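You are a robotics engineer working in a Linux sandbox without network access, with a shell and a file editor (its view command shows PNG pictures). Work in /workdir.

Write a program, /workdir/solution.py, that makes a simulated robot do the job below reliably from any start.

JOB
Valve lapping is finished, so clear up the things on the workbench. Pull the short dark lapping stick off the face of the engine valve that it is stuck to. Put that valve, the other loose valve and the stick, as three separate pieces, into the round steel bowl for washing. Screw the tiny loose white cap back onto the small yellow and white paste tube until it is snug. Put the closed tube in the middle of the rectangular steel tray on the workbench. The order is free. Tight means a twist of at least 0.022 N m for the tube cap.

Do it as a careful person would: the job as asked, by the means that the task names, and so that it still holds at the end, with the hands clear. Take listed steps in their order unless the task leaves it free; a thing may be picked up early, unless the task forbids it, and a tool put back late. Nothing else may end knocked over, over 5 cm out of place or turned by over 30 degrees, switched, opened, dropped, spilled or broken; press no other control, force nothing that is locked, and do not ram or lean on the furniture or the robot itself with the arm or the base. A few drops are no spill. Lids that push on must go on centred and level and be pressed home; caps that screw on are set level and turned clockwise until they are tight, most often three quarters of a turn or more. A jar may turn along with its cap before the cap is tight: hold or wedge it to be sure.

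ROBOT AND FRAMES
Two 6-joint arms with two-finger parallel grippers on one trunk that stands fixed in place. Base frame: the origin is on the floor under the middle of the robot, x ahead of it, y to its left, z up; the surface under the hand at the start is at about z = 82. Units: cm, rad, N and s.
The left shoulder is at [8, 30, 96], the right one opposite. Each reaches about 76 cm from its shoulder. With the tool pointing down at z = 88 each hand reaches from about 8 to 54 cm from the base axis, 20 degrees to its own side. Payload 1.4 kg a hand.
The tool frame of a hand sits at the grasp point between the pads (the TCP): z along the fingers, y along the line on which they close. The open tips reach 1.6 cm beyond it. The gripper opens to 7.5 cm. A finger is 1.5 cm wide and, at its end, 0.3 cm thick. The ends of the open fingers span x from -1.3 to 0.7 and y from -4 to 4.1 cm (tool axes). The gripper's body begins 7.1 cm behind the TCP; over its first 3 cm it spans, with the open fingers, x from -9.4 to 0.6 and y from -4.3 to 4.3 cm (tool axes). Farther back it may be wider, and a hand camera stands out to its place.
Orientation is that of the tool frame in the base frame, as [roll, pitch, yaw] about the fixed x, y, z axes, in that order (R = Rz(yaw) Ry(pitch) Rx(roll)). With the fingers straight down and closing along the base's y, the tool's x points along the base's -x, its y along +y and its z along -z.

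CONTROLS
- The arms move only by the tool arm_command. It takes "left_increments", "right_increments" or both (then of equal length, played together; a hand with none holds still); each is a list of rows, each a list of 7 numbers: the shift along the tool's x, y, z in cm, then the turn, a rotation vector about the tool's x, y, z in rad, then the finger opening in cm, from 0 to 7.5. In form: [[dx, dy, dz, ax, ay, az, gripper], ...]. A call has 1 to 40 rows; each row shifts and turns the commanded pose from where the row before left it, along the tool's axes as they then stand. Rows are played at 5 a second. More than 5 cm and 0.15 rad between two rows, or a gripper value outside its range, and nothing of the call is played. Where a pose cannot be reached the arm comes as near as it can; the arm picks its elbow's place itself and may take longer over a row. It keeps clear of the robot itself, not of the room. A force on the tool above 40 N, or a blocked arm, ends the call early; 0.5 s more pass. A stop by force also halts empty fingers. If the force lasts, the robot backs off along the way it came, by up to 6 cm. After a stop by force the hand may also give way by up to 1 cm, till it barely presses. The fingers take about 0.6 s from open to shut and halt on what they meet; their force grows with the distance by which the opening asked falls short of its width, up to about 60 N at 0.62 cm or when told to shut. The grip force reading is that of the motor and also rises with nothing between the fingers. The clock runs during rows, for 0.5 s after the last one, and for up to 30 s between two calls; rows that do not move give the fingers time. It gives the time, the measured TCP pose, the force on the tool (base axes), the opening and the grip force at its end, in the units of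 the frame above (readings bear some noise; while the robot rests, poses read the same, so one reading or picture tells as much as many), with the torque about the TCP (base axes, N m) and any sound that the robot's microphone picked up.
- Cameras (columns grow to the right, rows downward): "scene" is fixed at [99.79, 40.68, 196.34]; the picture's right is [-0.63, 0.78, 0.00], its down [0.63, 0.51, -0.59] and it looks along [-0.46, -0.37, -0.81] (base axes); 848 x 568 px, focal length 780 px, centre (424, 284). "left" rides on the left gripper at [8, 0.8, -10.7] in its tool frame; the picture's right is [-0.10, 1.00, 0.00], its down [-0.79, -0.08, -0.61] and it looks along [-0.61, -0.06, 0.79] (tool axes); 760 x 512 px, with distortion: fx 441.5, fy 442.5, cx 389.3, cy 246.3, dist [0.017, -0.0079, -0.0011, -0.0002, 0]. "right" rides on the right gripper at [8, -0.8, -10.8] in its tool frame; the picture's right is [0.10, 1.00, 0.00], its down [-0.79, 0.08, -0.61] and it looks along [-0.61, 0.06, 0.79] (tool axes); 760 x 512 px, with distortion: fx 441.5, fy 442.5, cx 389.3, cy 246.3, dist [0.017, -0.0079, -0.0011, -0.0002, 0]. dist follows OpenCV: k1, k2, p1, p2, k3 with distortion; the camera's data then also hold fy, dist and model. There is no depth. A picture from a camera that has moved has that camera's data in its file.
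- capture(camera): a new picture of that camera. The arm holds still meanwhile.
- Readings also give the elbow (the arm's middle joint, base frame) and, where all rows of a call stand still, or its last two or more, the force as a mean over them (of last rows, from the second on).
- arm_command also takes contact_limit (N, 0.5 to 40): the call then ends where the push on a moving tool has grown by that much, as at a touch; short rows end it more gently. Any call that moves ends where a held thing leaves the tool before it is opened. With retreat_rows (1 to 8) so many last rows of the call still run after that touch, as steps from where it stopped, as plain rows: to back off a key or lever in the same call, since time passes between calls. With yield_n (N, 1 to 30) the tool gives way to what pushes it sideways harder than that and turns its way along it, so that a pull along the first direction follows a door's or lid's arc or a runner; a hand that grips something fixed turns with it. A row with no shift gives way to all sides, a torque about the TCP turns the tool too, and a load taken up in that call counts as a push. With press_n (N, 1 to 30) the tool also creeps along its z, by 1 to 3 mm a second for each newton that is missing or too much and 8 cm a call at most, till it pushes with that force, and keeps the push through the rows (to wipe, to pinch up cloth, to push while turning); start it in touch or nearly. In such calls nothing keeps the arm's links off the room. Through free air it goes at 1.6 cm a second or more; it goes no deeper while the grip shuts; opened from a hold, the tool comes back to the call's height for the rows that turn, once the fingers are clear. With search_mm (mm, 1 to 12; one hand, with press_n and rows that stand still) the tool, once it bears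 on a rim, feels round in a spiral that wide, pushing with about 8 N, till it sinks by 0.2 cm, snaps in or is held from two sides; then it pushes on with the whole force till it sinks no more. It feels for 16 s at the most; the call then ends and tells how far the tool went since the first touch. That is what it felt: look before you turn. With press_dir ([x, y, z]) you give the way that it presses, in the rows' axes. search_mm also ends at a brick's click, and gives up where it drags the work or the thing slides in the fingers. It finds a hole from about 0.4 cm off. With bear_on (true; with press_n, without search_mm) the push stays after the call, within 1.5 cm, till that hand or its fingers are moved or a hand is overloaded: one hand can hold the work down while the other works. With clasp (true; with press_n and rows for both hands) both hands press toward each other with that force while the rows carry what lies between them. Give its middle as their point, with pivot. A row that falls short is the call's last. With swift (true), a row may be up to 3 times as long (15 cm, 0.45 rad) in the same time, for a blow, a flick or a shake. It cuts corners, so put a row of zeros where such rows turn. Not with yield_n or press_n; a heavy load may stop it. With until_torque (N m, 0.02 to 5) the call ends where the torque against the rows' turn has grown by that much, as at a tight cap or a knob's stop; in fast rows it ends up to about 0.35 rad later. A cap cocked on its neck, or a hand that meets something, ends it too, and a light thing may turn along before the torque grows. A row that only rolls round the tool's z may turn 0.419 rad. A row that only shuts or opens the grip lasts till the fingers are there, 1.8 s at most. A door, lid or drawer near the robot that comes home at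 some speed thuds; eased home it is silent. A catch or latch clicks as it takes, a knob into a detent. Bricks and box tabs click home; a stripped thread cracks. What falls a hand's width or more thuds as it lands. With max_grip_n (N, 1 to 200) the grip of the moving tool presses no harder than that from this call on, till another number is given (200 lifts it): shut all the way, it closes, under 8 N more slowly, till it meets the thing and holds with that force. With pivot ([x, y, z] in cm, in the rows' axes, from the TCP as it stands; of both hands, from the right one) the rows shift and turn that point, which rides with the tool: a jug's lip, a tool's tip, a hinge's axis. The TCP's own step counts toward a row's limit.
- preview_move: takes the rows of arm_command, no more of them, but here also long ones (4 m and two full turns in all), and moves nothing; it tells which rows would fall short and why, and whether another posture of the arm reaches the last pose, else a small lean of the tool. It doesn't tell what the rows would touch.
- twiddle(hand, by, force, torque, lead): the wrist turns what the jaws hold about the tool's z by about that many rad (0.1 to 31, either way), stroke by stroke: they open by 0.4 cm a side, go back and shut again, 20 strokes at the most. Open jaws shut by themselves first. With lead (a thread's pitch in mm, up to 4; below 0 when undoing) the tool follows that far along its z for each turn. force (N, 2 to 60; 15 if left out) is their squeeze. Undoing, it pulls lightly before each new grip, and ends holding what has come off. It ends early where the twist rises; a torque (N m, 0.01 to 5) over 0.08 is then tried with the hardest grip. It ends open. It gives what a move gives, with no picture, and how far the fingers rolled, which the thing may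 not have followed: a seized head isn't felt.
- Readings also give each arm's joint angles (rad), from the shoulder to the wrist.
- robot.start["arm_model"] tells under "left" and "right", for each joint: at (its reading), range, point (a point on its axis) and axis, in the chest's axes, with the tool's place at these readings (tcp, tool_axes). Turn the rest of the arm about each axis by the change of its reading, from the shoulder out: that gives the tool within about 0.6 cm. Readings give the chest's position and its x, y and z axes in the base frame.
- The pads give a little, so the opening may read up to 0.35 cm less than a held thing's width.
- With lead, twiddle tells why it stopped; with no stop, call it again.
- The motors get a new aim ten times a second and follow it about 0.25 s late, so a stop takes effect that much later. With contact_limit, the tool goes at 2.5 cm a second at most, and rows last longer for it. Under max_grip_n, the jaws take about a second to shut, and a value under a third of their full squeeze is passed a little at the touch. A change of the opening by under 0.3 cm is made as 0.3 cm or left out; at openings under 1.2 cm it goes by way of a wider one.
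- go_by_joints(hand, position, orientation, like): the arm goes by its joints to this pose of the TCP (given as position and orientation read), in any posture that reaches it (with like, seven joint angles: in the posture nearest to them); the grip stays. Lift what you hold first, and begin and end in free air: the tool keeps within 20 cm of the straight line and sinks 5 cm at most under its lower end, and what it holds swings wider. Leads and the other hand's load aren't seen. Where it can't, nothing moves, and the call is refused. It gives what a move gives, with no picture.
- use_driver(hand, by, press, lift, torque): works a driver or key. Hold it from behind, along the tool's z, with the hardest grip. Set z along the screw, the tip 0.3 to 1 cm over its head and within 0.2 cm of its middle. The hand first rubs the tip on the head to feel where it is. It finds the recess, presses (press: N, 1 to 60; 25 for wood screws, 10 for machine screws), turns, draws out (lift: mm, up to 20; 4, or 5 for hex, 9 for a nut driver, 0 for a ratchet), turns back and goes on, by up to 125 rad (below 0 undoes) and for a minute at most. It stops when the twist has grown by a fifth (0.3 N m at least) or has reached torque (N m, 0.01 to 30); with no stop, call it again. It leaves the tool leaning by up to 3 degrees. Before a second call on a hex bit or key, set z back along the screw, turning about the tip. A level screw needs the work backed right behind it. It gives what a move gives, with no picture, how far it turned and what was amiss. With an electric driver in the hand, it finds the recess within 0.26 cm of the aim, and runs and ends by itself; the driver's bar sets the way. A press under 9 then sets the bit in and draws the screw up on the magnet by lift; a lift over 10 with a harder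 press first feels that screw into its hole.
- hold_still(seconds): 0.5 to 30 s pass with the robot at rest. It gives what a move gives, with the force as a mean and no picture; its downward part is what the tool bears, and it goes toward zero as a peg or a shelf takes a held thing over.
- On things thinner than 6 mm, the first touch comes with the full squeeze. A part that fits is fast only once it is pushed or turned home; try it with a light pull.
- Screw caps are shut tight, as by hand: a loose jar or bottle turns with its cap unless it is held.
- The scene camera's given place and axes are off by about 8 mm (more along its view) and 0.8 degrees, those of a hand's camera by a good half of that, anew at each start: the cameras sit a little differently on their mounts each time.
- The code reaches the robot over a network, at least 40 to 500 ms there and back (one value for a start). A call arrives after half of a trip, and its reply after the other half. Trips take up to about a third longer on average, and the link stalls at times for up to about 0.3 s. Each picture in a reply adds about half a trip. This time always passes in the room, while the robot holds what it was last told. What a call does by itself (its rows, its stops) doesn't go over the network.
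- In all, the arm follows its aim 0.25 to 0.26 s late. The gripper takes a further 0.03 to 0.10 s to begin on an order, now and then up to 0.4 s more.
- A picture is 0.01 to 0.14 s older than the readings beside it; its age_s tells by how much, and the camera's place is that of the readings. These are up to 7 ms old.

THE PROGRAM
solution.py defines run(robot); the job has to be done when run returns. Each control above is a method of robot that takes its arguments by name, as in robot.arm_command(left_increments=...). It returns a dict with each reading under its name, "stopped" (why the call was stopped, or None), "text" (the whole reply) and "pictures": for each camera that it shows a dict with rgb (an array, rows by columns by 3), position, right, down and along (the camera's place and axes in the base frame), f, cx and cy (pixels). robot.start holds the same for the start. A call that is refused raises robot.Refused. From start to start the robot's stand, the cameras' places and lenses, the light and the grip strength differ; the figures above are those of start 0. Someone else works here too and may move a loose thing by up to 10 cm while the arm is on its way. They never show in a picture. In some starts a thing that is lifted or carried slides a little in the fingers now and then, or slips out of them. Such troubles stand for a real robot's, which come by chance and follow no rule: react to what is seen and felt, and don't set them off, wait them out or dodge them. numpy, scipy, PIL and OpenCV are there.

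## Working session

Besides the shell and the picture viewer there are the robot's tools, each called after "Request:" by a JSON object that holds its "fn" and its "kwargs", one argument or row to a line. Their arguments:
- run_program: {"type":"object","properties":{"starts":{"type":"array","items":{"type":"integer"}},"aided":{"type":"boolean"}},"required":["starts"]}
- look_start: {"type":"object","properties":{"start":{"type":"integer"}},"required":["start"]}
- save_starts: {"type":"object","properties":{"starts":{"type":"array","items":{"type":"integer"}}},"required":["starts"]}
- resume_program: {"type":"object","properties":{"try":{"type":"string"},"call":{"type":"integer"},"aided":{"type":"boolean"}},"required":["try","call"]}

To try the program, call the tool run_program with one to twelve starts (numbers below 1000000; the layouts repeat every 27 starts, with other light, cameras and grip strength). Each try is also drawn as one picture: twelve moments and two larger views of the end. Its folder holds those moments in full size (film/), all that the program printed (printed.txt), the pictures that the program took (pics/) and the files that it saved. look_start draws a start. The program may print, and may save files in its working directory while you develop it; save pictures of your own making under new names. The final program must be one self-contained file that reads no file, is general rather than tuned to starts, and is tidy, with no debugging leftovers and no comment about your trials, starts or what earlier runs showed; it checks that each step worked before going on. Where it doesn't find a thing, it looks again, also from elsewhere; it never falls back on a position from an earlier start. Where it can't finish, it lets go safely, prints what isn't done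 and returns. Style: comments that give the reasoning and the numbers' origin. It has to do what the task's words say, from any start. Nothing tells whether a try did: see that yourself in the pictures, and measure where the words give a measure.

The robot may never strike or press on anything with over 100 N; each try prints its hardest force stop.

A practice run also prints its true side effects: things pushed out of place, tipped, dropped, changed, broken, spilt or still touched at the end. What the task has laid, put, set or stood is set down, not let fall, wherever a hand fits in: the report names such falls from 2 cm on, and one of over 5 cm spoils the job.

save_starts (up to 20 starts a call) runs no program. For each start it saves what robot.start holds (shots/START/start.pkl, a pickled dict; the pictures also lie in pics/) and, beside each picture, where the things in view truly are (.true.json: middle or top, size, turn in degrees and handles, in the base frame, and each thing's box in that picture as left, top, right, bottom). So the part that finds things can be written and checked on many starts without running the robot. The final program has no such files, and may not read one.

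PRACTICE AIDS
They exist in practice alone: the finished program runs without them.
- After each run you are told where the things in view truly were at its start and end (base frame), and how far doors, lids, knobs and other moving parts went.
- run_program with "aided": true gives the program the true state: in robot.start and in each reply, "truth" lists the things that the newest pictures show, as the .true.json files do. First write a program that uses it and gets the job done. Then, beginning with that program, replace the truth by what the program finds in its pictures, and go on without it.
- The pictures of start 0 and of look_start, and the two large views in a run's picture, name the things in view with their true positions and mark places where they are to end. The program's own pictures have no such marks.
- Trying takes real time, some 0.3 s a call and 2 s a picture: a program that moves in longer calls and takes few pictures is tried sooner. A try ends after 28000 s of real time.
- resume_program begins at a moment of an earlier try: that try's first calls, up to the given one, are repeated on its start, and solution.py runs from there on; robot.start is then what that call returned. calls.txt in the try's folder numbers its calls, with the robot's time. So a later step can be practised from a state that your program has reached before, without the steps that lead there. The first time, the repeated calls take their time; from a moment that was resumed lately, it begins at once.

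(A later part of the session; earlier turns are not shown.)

```bash
cd /workdir; sed -n 1,420p src/d_job.py
```

```text
from c_motion import *  # BUILD: drop


# ---------------------------------------------------------------- the job

# How each thing is taken: where along its axis, the opening to come down with, the squeeze
# in N and the width that the shut fingers then read. Tube and cap give, so they are held gently;
# the freed valve's thin stem has to bear the pull of the suction cup, so it gets the full squeeze.
GRIPS = {LOOSE_VALVE: (2.4, 2.4, 40, 0.4), FREED_VALVE: (2.4, 2.4, 200, 0.4), STICK: (-3.1, 2.6, 40, 0.7),
         PAIR: (-3.1, 2.6, 40, 0.7), TUBE: (-1.8, 4.6, 20, 2.7), CAP: (0.42, 3.2, 10, 1.41)}

# The least fits at which a thing counts as seen; they lie below what it scores in hand pictures.
GLIMPSED = 0.45  # from afar it fits by 0.55 or more
SEEN_HELD = 0.45  # between the fingers by 0.56 or more
SEEN_IN = 0.37  # in a vessel its edges score 0.43 to 0.65, and bare steel 0.35 at most

# Joint readings that turn each joint both ways and show both cameras the middle of the bench.
SURVEY = np.array([[0.3, 0.0, 1.8, 1.25, 1.6, 0.3], [0.35, 0.75, 0.9, 1.2, 1.7, -1.2],
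                   [0.75, 0.3, 1.5, 1.05, 1.55, -1.1], [0.8, 0.4, 1.3, 1.35, 1.6, 0.65],
                   [0.75, 0.5, 1.3, 1.2, 1.55, 1.7], [0.45, 0.25, 1.95, 0.4, 0.9, 0.5]])
# Points to look at, a picture's free part apart, that cover all that the hands reach.
SWEEP = [(x, y) for x in (34, 46, 58) for y in (-26, -9, 9, 26)]


class Missing(Setback):
    """A thing has been looked for all over the bench in vain."""


def rolled(T, up):
    """The pose of a round thing, turned about its axis so that its z is nearest to `up`."""
    y = unit(np.cross(up, T[:3, 0]))
    return pose(T[:3, 3], np.c_[T[:3, 0], y, np.cross(T[:3, 0], y)])


def about_x(angle, shift=0.0):
    return step([shift, 0, 0, angle, 0, 0])


def in_hand(tool):
    """The freedom of a held thing: it can slide and swivel between the pads, and little else."""
    return tool, np.array([0.3, 0.1, 0.3, 0.04, 0.1, 0.03])


class Job:
    def __init__(self, robot):
        self.link = Link(robot)
        self.left, self.right = self.arms = [Arm(self.link, side) for side in ("left", "right")]
        self.known = {}  # where each thing on the bench was last seen
        self.stowed = {BOWL: [], TRAY: []}  # what has been seen to lie in each vessel
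        self.unchecked = set()  # what has left the fingers over its vessel and not been seen to lie well
        self.apart = False  # whether the stick is off its valve
        self.capped = False  # whether the cap sits on the tube, tight or not

    def other(self, arm):
        return self.right if arm is self.left else self.left

    def besides(self, *shapes):
        return {shape: T for shape, T in self.known.items() if shape not in shapes}

    # ------------------------------------------------------------ looking

    def survey(self):
        """Calibrate both arms on the wood's grain, and get a first idea of where things are."""
        views = []
        for arm in self.arms[::-1]:
            for q in SURVEY:
                arm.swing(q, {})
                views.append(arm.view())
            arm.swing(arm.PARKED, {})
            if calibrate_mount(arm, [view for view in views if view.arm is arm]) < 0.7:  # a true fit gives 0.95
                raise Setback(f"the {arm.side} camera does not show its fingers clearly")
        for view in views:
            view.locate()
        if calibrate_arms(self.arms, views) < 200:  # a tenth of what the wood offers
            raise Setback("too few marks on the bench top agree")
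        for shape in (BOWL, TRAY, TUBE, PAIR, LOOSE_VALVE, CAP):
            T, fit = search(shape, views, self.known)
            if fit > GLIMPSED:
                self.known[shape] = T

    def notice(self, shape, views, guess=None):
        """Search near views for a thing, and remember where it is.

        A thing fits by 0.75 or more, in shade or half hidden by 0.58; parts of other things fit
        by up to 0.69. So the farther it is from its last place, the better it has to fit."""
        last = self.known.get(shape)
        T, fit = search(shape, views, self.besides(shape), last if guess is None else guess)
        way = np.inf if T is None or last is None else np.linalg.norm(middle_of(shape, T) - middle_of(shape, last))
        seen = fit > np.interp(way, (10, 25), (0.55, 0.71))
        if seen:
            self.known[shape] = T
        return seen

    def outlined(self, shape, views):
        """Whether a thing's edges show where it has just been seen; the hand's shade spoils its colours."""
        T, fit = fit_lying(shape, self.known[shape], views)
        seen = fit > 0.42  # 0.49 or more where it lies, 0.36 at most on bare wood
        if seen:
            self.known[shape] = T
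        return seen

    def look_at(self, point, far, side=0.0):
        """A steep view from about `far` with the point in its upper half, which the fingers leave
        free. `side` is the turn of the hand that is preferred."""
        sight = unit(np.array([-0.39, 0, 0.92]))  # in the tool frame, 15 degrees over the camera's axis
        aim = np.array([8, 0, -10.7]) + far * sight
        for arm in sorted(self.arms, key=lambda arm: 25 * (arm.load is not None) - arm.mirror * point[1]):
            ahead = np.arctan2(*(point - arm.points[0])[1::-1])
            options = []
            for turn, tilt in itertools.product(np.arange(-1.95, 2, 0.65), np.arange(-0.2, 0.75, 0.1)):
                R = downward(ahead, tilt) @ rot([0, 0, turn])
                options.append((0.25 * abs(turn - side) + np.arccos(-R[2] @ sight), pose(point - R @ aim, R)))
            tool = self.choose(arm, options, arm.hull(), self.known, 2.5, 1.5)
            if tool is not None:
                self.go(arm, tool)
                return [arm.view()]
        return []

    def find(self, shape):
        """Look where a thing was last seen, then all over the bench, nearest places first."""
        def look_closely(T):
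            return self.notice(shape, self.look_at(middle_of(shape, T), 30 if isinstance(shape, Vessel) else 23), T)

        if shape in self.known and look_closely(self.known[shape]):
            return
        last = middle_of(shape, self.known[shape])[:2] if shape in self.known else np.mean(SWEEP, axis=0)
        for spot in [last] + sorted(SWEEP, key=lambda spot: np.linalg.norm(spot - last)):
            T, fit = search(shape, self.look_at(np.r_[spot, BENCH], 32), self.besides(shape))
            if fit > GLIMPSED and look_closely(T):
                return
        self.known.pop(shape, None)
        raise Missing(f"the {shape.name} is nowhere to be seen")

    def seen_in(self, vessel, shape):
        """The pose of a thing that is meant to be in a vessel, beside those put in before."""
        for side in (-2, 2, 0):  # a hand turned aside brings its camera farthest over the near wall
            views = self.look_at(self.known[vessel][:3, 3], 28, side)
            if not self.notice(vessel, views):
                self.find(vessel)
                continue
            look_into(vessel, self.known[vessel], views[0])
            # The two valves pass for each other; the stick goes first since it is the plainest.
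            pieces = sorted(self.stowed[vessel] + [shape], key=lambda piece: piece is not STICK)
            found = {piece: on_floor(piece, vessel, self.known[vessel], views[0]) for piece in pieces}
            if all(fit > SEEN_IN for _, fit in found.values()):
                return found[shape][0]
        self.unchecked.discard(shape)
        raise Setback(f"the {shape.name} is not seen in the {vessel.name}")

    def measure(self, things):
        """Fit things (shape, pose, freedom, holder) to both hand cameras' views, and bring the right
        arm's calibration into line with the left one's. Returns the poses and how well they fit."""
        views = [arm.view() for arm in self.arms]
        poses, fits, shift = fit_outlines([thing[:2] for thing in things], [thing[2] for thing in things], views,
                                          [self.arms.index(thing[3]) for thing in things])
        if min(fits) > SEEN_HELD:
            self.right.shift_calibration(shift)
        return poses, fits

    def measure_loads(self):
        """See how the things sit in the fingers now; they may have slid."""
        arms = [arm for arm in self.arms if arm.load is not None]
        for arm in arms:
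            arm.check_hold()
        poses, fits = self.measure([(arm.load, arm.tool @ arm.grip, in_hand(arm.tool), arm) for arm in arms])
        for arm, fit in zip(arms, fits):
            if fit <= SEEN_HELD:
                raise Setback(f"the {arm.load.name} is not seen clearly in the {arm.side} hand")
        for arm, T in zip(arms, poses):
            arm.grip = inv(arm.tool) @ T

    # ------------------------------------------------------------ planning

    def choose(self, arm, options, hull, things, wanted=0.8, least=0.15, also=lambda tool: True):
        """The cheapest of (cost, tool pose) that is in reach and clear, or None.
        A narrow gap costs extra, and so does a stretched arm."""
        if not options:
            return None
        costs, tools = zip(*options)
        free = room(np.array([apply(tool, hull) for tool in tools]), things)
        costs = costs + np.maximum(wanted - free, 0)
        best, lowest = None, np.inf
        for k in np.argsort(costs):
            q = arm.reach(tools[k]) if costs[k] < lowest and free[k] > least else None
            cost = np.inf if q is None else costs[k] + 2 * max(arm.BENT - q[ELBOW], 0)
            if cost < lowest and also(tools[k]):
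                best, lowest = tools[k], cost
        return best

    def grasp_for(self, arm, shape, T, any_way=False):
        """The tool pose for taking a lying thing as the next step needs it, or just anyhow."""
        along, opening, _, width = GRIPS[shape]
        spot, floor = apply(T, [along, 0, 0]), apply(T, shape.hull)[:, 2].min()
        if abs(T[2, 0]) > 0.5:  # the cap on one of its faces
            ahead = np.arctan2(*(spot - arm.points[0])[1::-1])
            yaws = [(0.1 * abs(yaw), ahead + yaw) for yaw in np.arange(-1.8, 1.81, 0.3)]
        else:  # for the other hand, the nozzle has to point to the camera's side and the stem away from it
            needed = {} if any_way else {TUBE: [np.pi], PAIR: [0]}
            yaws = [(0, heading_of(T) + turn) for turn in needed.get(shape, [0, np.pi])]
        if not any_way and (shape is TUBE or T[2, 0] > 0.5):  # screwing needs tube and cap held straight
            tilts, leans = [0], [0]
        else:
            tilts = (-0.65, -0.35, 0, 0.35, 0.65) if shape is CAP else (-0.2, 0, 0.18, 0.35, 0.5)
            leans = (0, -0.15, 0.15)
        options = []
        for (cost, yaw), tilt, lean in itertools.product(yaws, tilts, leans):
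            R = downward(yaw, tilt, lean)
            if shape is CAP:  # its top toward the hand, as far as may be
                cost += 4 * (1 + R[:, 2] @ T[:3, 0])
            else:  # the bowl is so far out that the hand gets there tilted: take its pieces tilted, too
                cost += abs(tilt - 0.35 * (shape is not TUBE and not any_way))
            aim = spot + 0.6 * R[2, 0] * R[:, 0]  # toward the lower corner of the fingertips
            lowest = (hand_hull(width if lean == 0 else opening) @ R[2]).min()
            depth = (floor + 0.18 - lowest - aim[2]) / -R[2, 2]  # the fingertips just clear what it lies on
            if depth < (1.6 if shape is CAP else 1.42):  # they end at 1.6, and have to pass a stem's middle
                options.append((cost + 3 * abs(lean), pose(aim - depth * R[:, 2], R)))
        return self.choose(arm, options, hand_hull(opening), self.besides(shape),
                           also=lambda tool: arm.before(tool) is not None)

    def put_for(self, arm, spots, floor, yaws, also=lambda T: True):
        """The tool pose for setting the load down with its middle over one of (cost, x, y)."""
        shape, hull = arm.load, arm.hull(arm.width + 1.2)
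        resting = middle_of(shape, shape.rest)[2]
        tilts, leans = np.arange(-0.7 if shape is CAP else -0.2, 0.71, 0.1), np.arange(-0.45, 0.5, 0.15)
        options = []
        for (own, yaw), tilt, lean in itertools.product(yaws, tilts, leans):
            R = downward(yaw, tilt, lean)
            middle, z = R @ middle_of(shape, arm.grip), floor + 0.15 - (hull @ R[2]).min()
            fall = z + middle[2] - floor - resting  # how far its middle sinks once it is let go
            own += 0.5 * abs(lean) + fall + 20 * max(fall - 1.5, 0)
            if shape is CAP:  # as nearly upright as may be
                own -= 5 * R[2] @ arm.grip[:3, 0]
            options += [(own + cost, pose([x - middle[0], y - middle[1], z], R)) for cost, x, y in spots]
        options = sorted(options, key=lambda option: option[0])[:3000]
        return self.choose(arm, options, hull, self.known, also=lambda tool: also(tool @ arm.grip))

    def free_spots(self, x, y, radius):
        """Places on the bench round (x, y), by their distance, with nothing within a radius."""
        grid = bench_grid((35, 47), (y - 12, y + 13), 3, BENCH + 0.5).reshape(-1, 3)
        gaps = [other.beyond_rim(apply(inv(T), grid)) for other, T in self.known.items()]
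        free = np.min(gaps + [np.full(len(grid), radius)], axis=0)
        cost = 0.04 * np.hypot(grid[:, 0] - x, grid[:, 1] - y) + 0.5 * np.maximum(radius - free, 0)
        return [(cost[k], *grid[k, :2]) for k in np.argsort(cost)[:6]]

    def vessel_pose(self, arm, vessel, aside):
        """The tool pose for setting the load down in a vessel, `aside` from its middle."""
        centre = self.known[vessel][:3, 3]
        out = unit((centre - arm.points[0]) * [1, 1, 0])
        ahead = np.arctan2(out[1], out[0])
        # Pieces in the bowl lie side by side, so they keep to one direction.
        yaws = np.arange(-0.2, 0.21, 0.1) if vessel is BOWL else np.arange(-1.8, 1.81, 0.3)
        spots = [(0.5 * abs(shift) + abs(aside - across), *(centre + shift * out + across * np.cross(UP, out))[:2])
                 for shift in (0, -0.6, 0.6, -1.2) for across in {aside, 0.7 * aside}]
        floor = BENCH + vessel.floor + 0.2  # this far out, the hand's height is known to about that
        tool = self.put_for(arm, spots, floor, [(0.05 * abs(yaw), ahead + yaw) for yaw in yaws])
        if tool is None:
            raise Setback(f"the {arm.side} hand cannot reach into the {vessel.name}")
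        return tool

    # ------------------------------------------------------------ handling

    def park(self, arm):
        """Out of the other arm's way; a load waits low over the bench, where a slip does no harm."""
        if arm.load is None:
            if np.abs(arm.q - arm.PARKED).max() > 0.15:
                arm.swing(arm.PARKED, self.known)
        elif arm.mirror * arm.tool[1, 3] < 17:
            yaws = [(0.1 * abs(yaw), yaw) for yaw in np.arange(-1.2, 1.3, 0.4)]
            tool = self.put_for(arm, self.free_spots(38, arm.mirror * 30, 6), BENCH, yaws)
            if tool is None:
                raise Setback(f"the {arm.side} hand finds no place to wait")
            arm.travel(raised(tool, 2), self.known)

    def go(self, arm, tool):
        self.park(self.other(arm))
        arm.travel(tool, self.known)

    def shut_on(self, arm, shape, T):
        """Shut the fingers on a thing at T; their width tells whether they have it."""
        _, opening, force, width = GRIPS[shape]
        arm.fingers(0, max_grip_n=force)
        if not abs(arm.width - width) < 0.2 + 0.15 * width:
            arm.fingers(opening)
            raise Setback(f"the {arm.side} hand missed the {shape.name}")
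        grip = inv(arm.tool) @ T
        grip[1, 3] = 0  # the pads draw it to their middle
        arm.load, arm.load_width = shape, arm.width
        arm.grip = rolled(grip, [1, 0, 0] if shape is CAP else [0, 0, -1])
        self.known.pop(shape, None)

    def take(self, arm, shape, any_way=False):
        """Pick a thing up. It is looked at from just above and again between the fingers,
        since it may have been moved while the hand was on its way."""
        if arm.load is shape:
            return
        if self.other(arm).load is shape:
            self.lay_ready(self.other(arm), arm)
        self.free_hand(arm)
        sure = shape in self.known
        for count in range(6):
            if not sure:
                self.find(shape)
            grasp = self.grasp_for(arm, shape, self.known[shape], any_way)
            if grasp is None:
                if any_way:
                    break
                self.bring_within_reach(arm, shape)
                continue
            arm.opening = GRIPS[shape][1]
            self.go(arm, arm.before(grasp))
            was, views = self.known[shape], [arm.view()]
            sure = self.notice(shape, views) or (count > 0 and self.outlined(shape, views))
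            if not sure or distance(was, self.known[shape]) > 1.2:
                continue
            grasp = self.known[shape] @ inv(was) @ grasp
            arm.settle(raised(grasp, 2.4), 0.25)
            arm.line(grasp, 0.5)
            sure = self.outlined(shape, [arm.view()])
            if not sure:
                arm.line(raised(arm.tool, 4))
                continue
            if (inv(grasp) @ arm.tool)[2, 3] < -0.2:  # a stretched arm tends to end high
                arm.settle(grasp, (0.5, 0.5, 0.2))
            self.shut_on(arm, shape, self.known[shape])
            arm.line(raised(arm.tool, 2.5), 0.8)
            arm.check_hold()
            return
        raise Setback(f"the {arm.side} hand gets no hold of the {shape.name}")

    def set_down(self, arm, tool, height):
        """From above, lower the load to a tool pose, let go and come back up.

        The fingers open just 0.6 cm a side, so that they push no neighbour away."""
        arm.settle(raised(tool, 1.0), 0.3)
        arm.line(tool, 0.4)
        arm.check_hold()
        arm.fingers(arm.width + 1.2)
        self.note_release(arm)
        arm.follow([raised(tool, 0.7), raised(tool, 1.5)])
        arm.line(arm.over(tool, height))

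    def note_release(self, arm):
        """Note where the load will have come to lie, now that it has left the fingers."""
        shape, T = arm.load, arm.tool @ arm.grip
        vessel = TRAY if shape is TUBE else BOWL
        if vessel in self.known and vessel.beyond_rim(apply(inv(self.known[vessel]), middle_of(shape, T))) < 1:
            self.unchecked.add(shape)
        else:
            self.known[shape] = at_rest(shape, T)
        arm.load = None

    def lay_on_bench(self, arm, y, also=lambda T: True):
        """Set the load down on a free spot near y, in a resting pose that `also` accepts."""
        shape = arm.load
        yaws = [(0.05 * abs(yaw), yaw) for yaw in np.arange(-3, 3.1, 0.3)]
        tool = self.put_for(arm, self.free_spots(39, y, 6.5), BENCH, yaws, lambda T: also(at_rest(shape, T)))
        if tool is None:
            raise Setback(f"there is no place for the {shape.name} on the bench")
        self.go(arm, arm.over(tool, 3))
        self.set_down(arm, tool, 4.5)

    def free_hand(self, arm):
        if arm.load is not None:
            self.lay_on_bench(arm, 10 * arm.mirror)

    def lay_ready(self, carrier, taker):
        """Lay the carrier's load where the taker gets the hold on it that it needs."""
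        shape = carrier.load
        self.lay_on_bench(carrier, 3 * taker.mirror, lambda T: self.grasp_for(taker, shape, T) is not None)

    def bring_within_reach(self, taker, shape):
        """Have either hand lay a thing anew that the taker cannot get the right hold on."""
        for carrier in (taker, self.other(taker)):
            if self.grasp_for(carrier, shape, self.known[shape], True) is not None:
                self.take(carrier, shape, True)
                self.lay_ready(carrier, taker)
                return
        self.find(shape)

    def put_into(self, arm, vessel, aside):
        """Set the load down in a vessel, after a look from above at where that now is."""
        height, sure = vessel.height + 2.5, vessel in self.known
        for _ in range(4):
            if not sure:
                self.find(vessel)
            was, tool = self.known[vessel], self.vessel_pose(arm, vessel, aside)
            self.go(arm, arm.over(tool, height))
            arm.check_hold()
            sure = self.notice(vessel, [arm.view()])
            shift = (self.known[vessel] - was)[:3, 3]
            if sure and np.linalg.norm(shift) < 1.2:
                self.set_down(arm, pose(shift) @ tool, height)
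                return
        raise Setback(f"the {vessel.name} is not where it was seen")

    def take_from(self, vessel, arm, shape):
        """Pick a thing up from a vessel's floor, if the fingers get at it there."""
        T = self.seen_in(vessel, shape)
        grasp = self.grasp_for(arm, shape, T, any_way=True)
        if grasp is not None:
            arm.opening = GRIPS[shape][1]
            self.go(arm, arm.over(grasp, vessel.height + 2.5))
            arm.settle(raised(grasp, 2.4), 0.25)
            arm.line(grasp, 0.5)
            self.shut_on(arm, shape, T)
            self.unchecked.discard(shape)
            arm.line(raised(arm.tool, 2.5), 0.8)

    def stow(self, arm, shape, vessel, aside=0.0):
        """Put a thing into a vessel and see that it lies there. A piece that has slipped into the
        bowl stays in it; a tube that has slipped into the tray or lies amiss is set down anew."""
        if shape not in self.unchecked:
            self.take(arm, shape, any_way=shape is TUBE)
        elif vessel is TRAY:
            self.take_from(vessel, arm, shape)
        if arm.load is shape:
            self.put_into(arm, vessel, aside)
        T = self.seen_in(vessel, shape)
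        off = np.linalg.norm((middle_of(shape, T) - self.known[vessel][:3, 3])[:2])
        if vessel is TRAY and off > 1.5:  # about half the tube's width
```

```bash
cd /workdir; sed -n 420,701p src/d_job.py
```

```text
        if vessel is TRAY and off > 1.5:  # about half the tube's width
            raise Setback(f"the {shape.name} lies {off:.1f} cm from the middle of the {vessel.name}")
        self.unchecked.discard(shape)
        self.stowed[vessel].append(shape)

    # ------------------------------------------------------------ the stick and its valve

    # The hands lean 50 degrees each to its own side, so that their bodies pass each other.
    # The right one takes the stem deep between its pads: the cup may let go at its first touch.
    LEAN = np.radians(50)
    STEM_GRIP = about_x(2 * LEAN) @ pose([2.4, 0, 0.2], downward(0))

    def separate(self):
        """Pull the stick off its valve, unless a fall has parted them."""
        if not self.apart:
            try:
                self.take(self.left, PAIR)
            except Missing:
                self.find(STICK)
                self.find(FREED_VALVE)
            else:
                self.present_valve()
                self.pull_off()
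            self.apart = True
        if self.right.load is FREED_VALVE:  # only the left hand reaches the bowl
            self.lay_ready(self.right, self.left)

    def stem_grip(self, back=0.0):
        """The right tool's pose on the stem of the valve that the left hand presents, or `back` short of it."""
        return self.left.tool @ self.left.grip @ self.STEM_GRIP @ pose([0, 0, -back])

    def present_valve(self):
        """Hold the stick level where both hands have room, and bring the right hand up to the valve.
        The lowest such place is preferred, in case a piece falls as the cup lets go."""
        left, right = self.left, self.right
        options = []
        for x, y, z, yaw in itertools.product((36, 39, 42), (-8, -4, 0, 4, 8), (4.5, 6, 8), (-0.25, 0, 0.25)):
            T = pose([x, y, BENCH + z], rot(yaw * UP))
            options.append((0.03 * np.hypot(x - 39, y) + 0.15 * z + abs(yaw), T @ about_x(-self.LEAN) @ inv(left.grip)))

        def right_fits(tool):
            second = tool @ left.grip @ self.STEM_GRIP
            return right.reach(second) is not None and room(apply(second, hand_hull(3.0)), self.known) > 1.2

        tool = self.choose(left, options, left.hull(), self.known, 2, 1.2, right_fits)
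        if tool is None:
            raise Setback("there is no room for both hands")
        self.go(left, tool)
        left.settle(tool, 0.3)
        left.check_hold()
        right.opening = 3.0
        right.travel(self.stem_grip(6), self.known)

    def pull_off(self):
        """Take the stem with the right hand and draw it straight away from the stick."""
        left, right = self.left, self.right
        try:
            for back in (2.5, 0):
                right.settle(self.stem_grip(back), 0.25)
                self.measure_loads()
            right.settle(self.stem_grip(), (0.3, 0.05, 0.3))
            self.shut_on(right, FREED_VALVE, left.tool @ left.grip)
            self.draw_apart()
            left.load = STICK
            self.measure_loads()  # had either only slid in the fingers, it would not be seen where it was taken
        except Setback:
            if "pop" not in self.link.sounds:  # then they are still one thing, for one hand to keep
                keeper = left if left.holds() else right
                self.other(keeper).let_go(3.0)
                keeper.load = PAIR if keeper.holds() else None
            raise
        finally:
            right.back_off(4)

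    def draw_apart(self):
        """Pull ever harder along the stick, until the hands have truly moved 2.5 cm apart."""
        left, right = self.left, self.right
        along, first = (left.tool @ left.grip)[:3, 0], right.tool
        start = (right.tool - left.tool)[:3, 3] @ along
        for reach in (3.5, 6.5, 9.5):  # the two arms in series pull with about 2.5 N for each cm
            right.follow([pose(way * along) @ first for way in np.arange(reach - 3, reach + 0.1, 0.5)])
            if (right.tool - left.tool)[:3, 3] @ along - start > 2.5:
                return
        right.line(first)
        raise Setback("the stick does not come off")

    # ------------------------------------------------------------ the tube and its cap

    # The tube is held nozzle up, leaning 20 degrees toward the left arm.
    TUBE_HOLD = pose([34, 3, 95.5], rot([0, 0, np.radians(30)]) @ rot([np.radians(-20), 0, 0])
                     @ np.array([[0, -1, 0], [0, 0, -1], [1, 0, 0.0]]))
    # Turns of the left hand about the nozzle: a stroke's start and end, which keep it clear
    # of the right hand, and where both cameras see cap and nozzle.
    FIRST, LOOK, LAST = np.radians([-125, -175, -260])
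    CAP_GRIP = pose([0, 0, 1.78], np.array([[0, 0, 1], [0, 1, 0], [-1, 0, 0.0]]))

    def over_nozzle(self, turn, height):
        """The left tool's pose with the cap's mouth at a height over the nozzle's tip."""
        grip = self.left.grip if self.left.load is CAP else self.CAP_GRIP
        return self.right.tool @ self.right.grip @ about_x(turn, height) @ inv(grip)

    def move_cap(self, start, end):
        """Move the left hand along and about the nozzle, between two (turn, height)."""
        count = int(max(abs(end[0] - start[0]) / 0.12, abs(end[1] - start[1]) / 0.4)) + 2
        self.left.follow([self.over_nozzle(*way) for way in np.linspace(start, end, count)])

    def take_cap(self):
        """Take the cap with its mouth away from the hand. One that has fallen over is first
        righted by quarter turns: taken with the hand tilted one way, set down tilted the other."""
        for _ in range(6):
            self.take(self.left, CAP)
            if self.left.grip[2, 0] < -0.97:
                return
            self.lay_on_bench(self.left, 8)
        raise Setback("the cap does not stand up")

    def close_tube(self):
        """The right hand holds the tube against the twist while the left one screws the cap on."""
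        left, right = self.left, self.right
        if not self.capped:
            try:
                self.take_cap()
            except Missing:
                self.capped = True  # it may have been left on the nozzle, which is looked at next
        self.take(right, TUBE)
        self.go(right, self.TUBE_HOLD @ inv(right.grip))
        right.settle(self.TUBE_HOLD @ inv(right.grip), 0.4)
        right.check_hold()
        if self.capped:
            left.opening = 2.8
        left.travel(self.over_nozzle(self.LOOK, 4), self.known)
        try:
            if not self.capped:
                self.bring_cap()
                self.catch_thread(0.3)
            elif (depth := self.cap_depth()) < 0.38:  # then it may only be resting on the nozzle
                self.grip_cap(depth)
                self.catch_thread(-depth)
            self.tighten_cap()
        finally:
            if self.capped:
                left.let_go(2.8)
            left.back_off(4)

    def bring_cap(self):
        """Bring the cap level over the nozzle, guided by both cameras."""
        for height in (1.3, 0.6):
            self.left.settle(self.over_nozzle(self.LOOK, height), 0.2)
            self.measure_loads()
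        self.move_cap((self.LOOK, 0.6), (self.FIRST, 0.6))
        self.left.settle(self.over_nozzle(self.FIRST, 0.3), (0.1, 0.1, 0.25))

    def grip_cap(self, depth):
        """Take hold of the cap on the nozzle, at the start of a stroke."""
        left, right = self.left, self.right
        self.move_cap((self.LOOK, 1.2), (self.FIRST, 1.2))
        left.settle(self.over_nozzle(self.FIRST, -depth), (0.15, 0.12, 0.2))
        self.shut_on(left, CAP, right.tool @ right.grip @ about_x(self.FIRST, -depth))
        left.grip = self.CAP_GRIP

    def leave_cap(self, turn, depth):
        """Let go of the cap on the nozzle, and lift the fingers off it before they turn back."""
        self.left.let_go(2.8)
        self.move_cap((turn, -depth), (self.LAST, 1.2))
        self.move_cap((self.LAST, 1.2), (self.LOOK, 1.2))

    def catch_thread(self, height):
        """Press the cap on, give it a first stroke, and pull lightly to feel that the thread holds it."""
        left, right = self.left, self.right
        self.capped = True  # should it leave the fingers now, it stays on the nozzle
        # The cap seats 0.2 cm down; a command 0.9 cm past that presses it with about 3 N.
        self.move_cap((self.FIRST, height), (self.FIRST, -1.1))
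        self.move_cap((self.FIRST, -0.9), (self.LAST, -0.9))
        self.move_cap((self.LAST, -0.9), (self.LAST, 0.9))
        left.check_hold()
        if (inv(right.tool @ right.grip) @ left.tool @ left.grip)[0, 3] > 0.3:
            self.capped = False
            raise Setback("the cap has not caught the thread")
        left.line(self.over_nozzle(self.LAST, -0.27))
        self.leave_cap(self.LAST, 0.27)

    def cap_depth(self):
        """How far the cap's mouth is below the nozzle's tip."""
        right = self.right
        self.left.settle(self.over_nozzle(self.LOOK, 1.2), 0.3)
        right.check_hold()
        tube = right.tool @ right.grip
        on_nozzle = tube, np.array([0.2, 0.15, 0.15, 0.001, 0.03, 0.03])
        (tube, cap), fits = self.measure([(TUBE, tube, in_hand(right.tool), right),
                                          (CAP, tube @ about_x(0, -0.38), on_nozzle, right)])
        if min(fits) <= SEEN_HELD:
            self.capped = False
            raise Setback("the cap is not seen clearly on the tube")
        right.grip = inv(right.tool) @ tube
        return -(inv(tube) @ cap)[0, 3]

    def turn_cap(self, depth):
        """Give the cap one clockwise stroke. Returns how far the fingers turned on it."""
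        self.grip_cap(depth)
        first = self.left.tool
        try:
            self.move_cap((self.FIRST, -depth - 0.1), (self.LAST, -depth - 0.3))
        except Setback:
            if self.left.holds():  # otherwise the pads have just slid off the cap, which its thread holds
                raise
        turned = np.linalg.norm(turn_of(self.left.tool @ inv(first)))
        self.leave_cap(self.FIRST - turned, depth)
        return turned

    def tighten_cap(self):
        """Turn the cap in strokes until it is down and the pads slip on it.

        Squeezing with 10 N they slip at about 0.1 N m: well over the 0.022 N m asked for,
        and too little to strip the thread. A free cap sinks 0.13 cm in 3.8 rad and seats
        about 0.55 cm deep; the depth is measured to some 0.02 cm."""
        turned, depth, earlier = 0.0, self.cap_depth(), []
        for _ in range(10):
            earlier.append((turned, depth))
            turned += self.turn_cap(depth)
            depth = self.cap_depth()
            if depth > 0.42 and any(turned - then > 3.8 and depth - was < 0.05 for then, was in earlier):
                return
        raise Setback("the cap does not get tight")

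    # ------------------------------------------------------------ setbacks

    def recover(self, afresh):
        """Note what has left the fingers and lift the hands clear; `afresh` also empties them."""
        if "pop" in self.link.sounds:  # the suction cup has let go
            self.apart = True
            self.known.pop(PAIR, None)
        for arm in self.arms:
            if arm.load is PAIR and self.apart:
                arm.load = STICK
            if arm.load is not None and not arm.holds():
                self.note_release(arm)
        for arm in self.arms:
            points = apply(arm.tool, arm.hull())
            in_vessel = any(vessel.beyond_rim(apply(inv(T), arm.tool[:3, 3])) < 0
                            for vessel, T in self.known.items() if vessel in self.stowed)
            lift = BENCH + (7.5 if in_vessel else 2.5) - points[:, 2].min()
            if lift > 0.5:
                arm.line(raised(arm.tool, lift))
        if afresh:
            for arm in self.arms:
                self.free_hand(arm)

    def attempt(self, step, *arguments):
        """Try a step until it works. Every other new try starts from the things on the bench."""
        for count in range(5):
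            try:
                if count:
                    self.recover(afresh=count % 2 == 0)
                step(*arguments)
                return True
            except Setback as setback:
                print(f"Setback: {setback}.")
        return False

    def finish(self):
        """Set down whatever is still held, and take both hands out of the way."""
        self.recover(afresh=True)
        for arm in self.arms:
            self.park(arm)


def run(robot):
    job = Job(robot)
    left, right = job.arms
    if not job.attempt(job.survey):
        print("Not done: anything; the cameras could not be calibrated.")
        return
    # The pieces go 2.2 cm apart, so that they lie side by side on the bowl's floor.
    done = {"the loose valve into the bowl": job.attempt(job.stow, left, LOOSE_VALVE, BOWL, 2.2)}
    apart = done["the stick off its valve"] = job.attempt(job.separate)
    done["the stick into the bowl"] = apart and job.attempt(job.stow, left, STICK, BOWL, 0.0)
    done["the freed valve into the bowl"] = apart and job.attempt(job.stow, left, FREED_VALVE, BOWL, -2.2)
    closed = done["the cap tight on the tube"] = job.attempt(job.close_tube)
    done["the closed tube in the middle of the tray"] = closed and job.attempt(job.stow, right, TUBE, TRAY)
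    done["the hands clear"] = job.attempt(job.finish)
    left_over = [step for step, worked in done.items() if not worked]
    print("Not done: " + "; ".join(left_over) + "." if left_over else "The job is done.")
```

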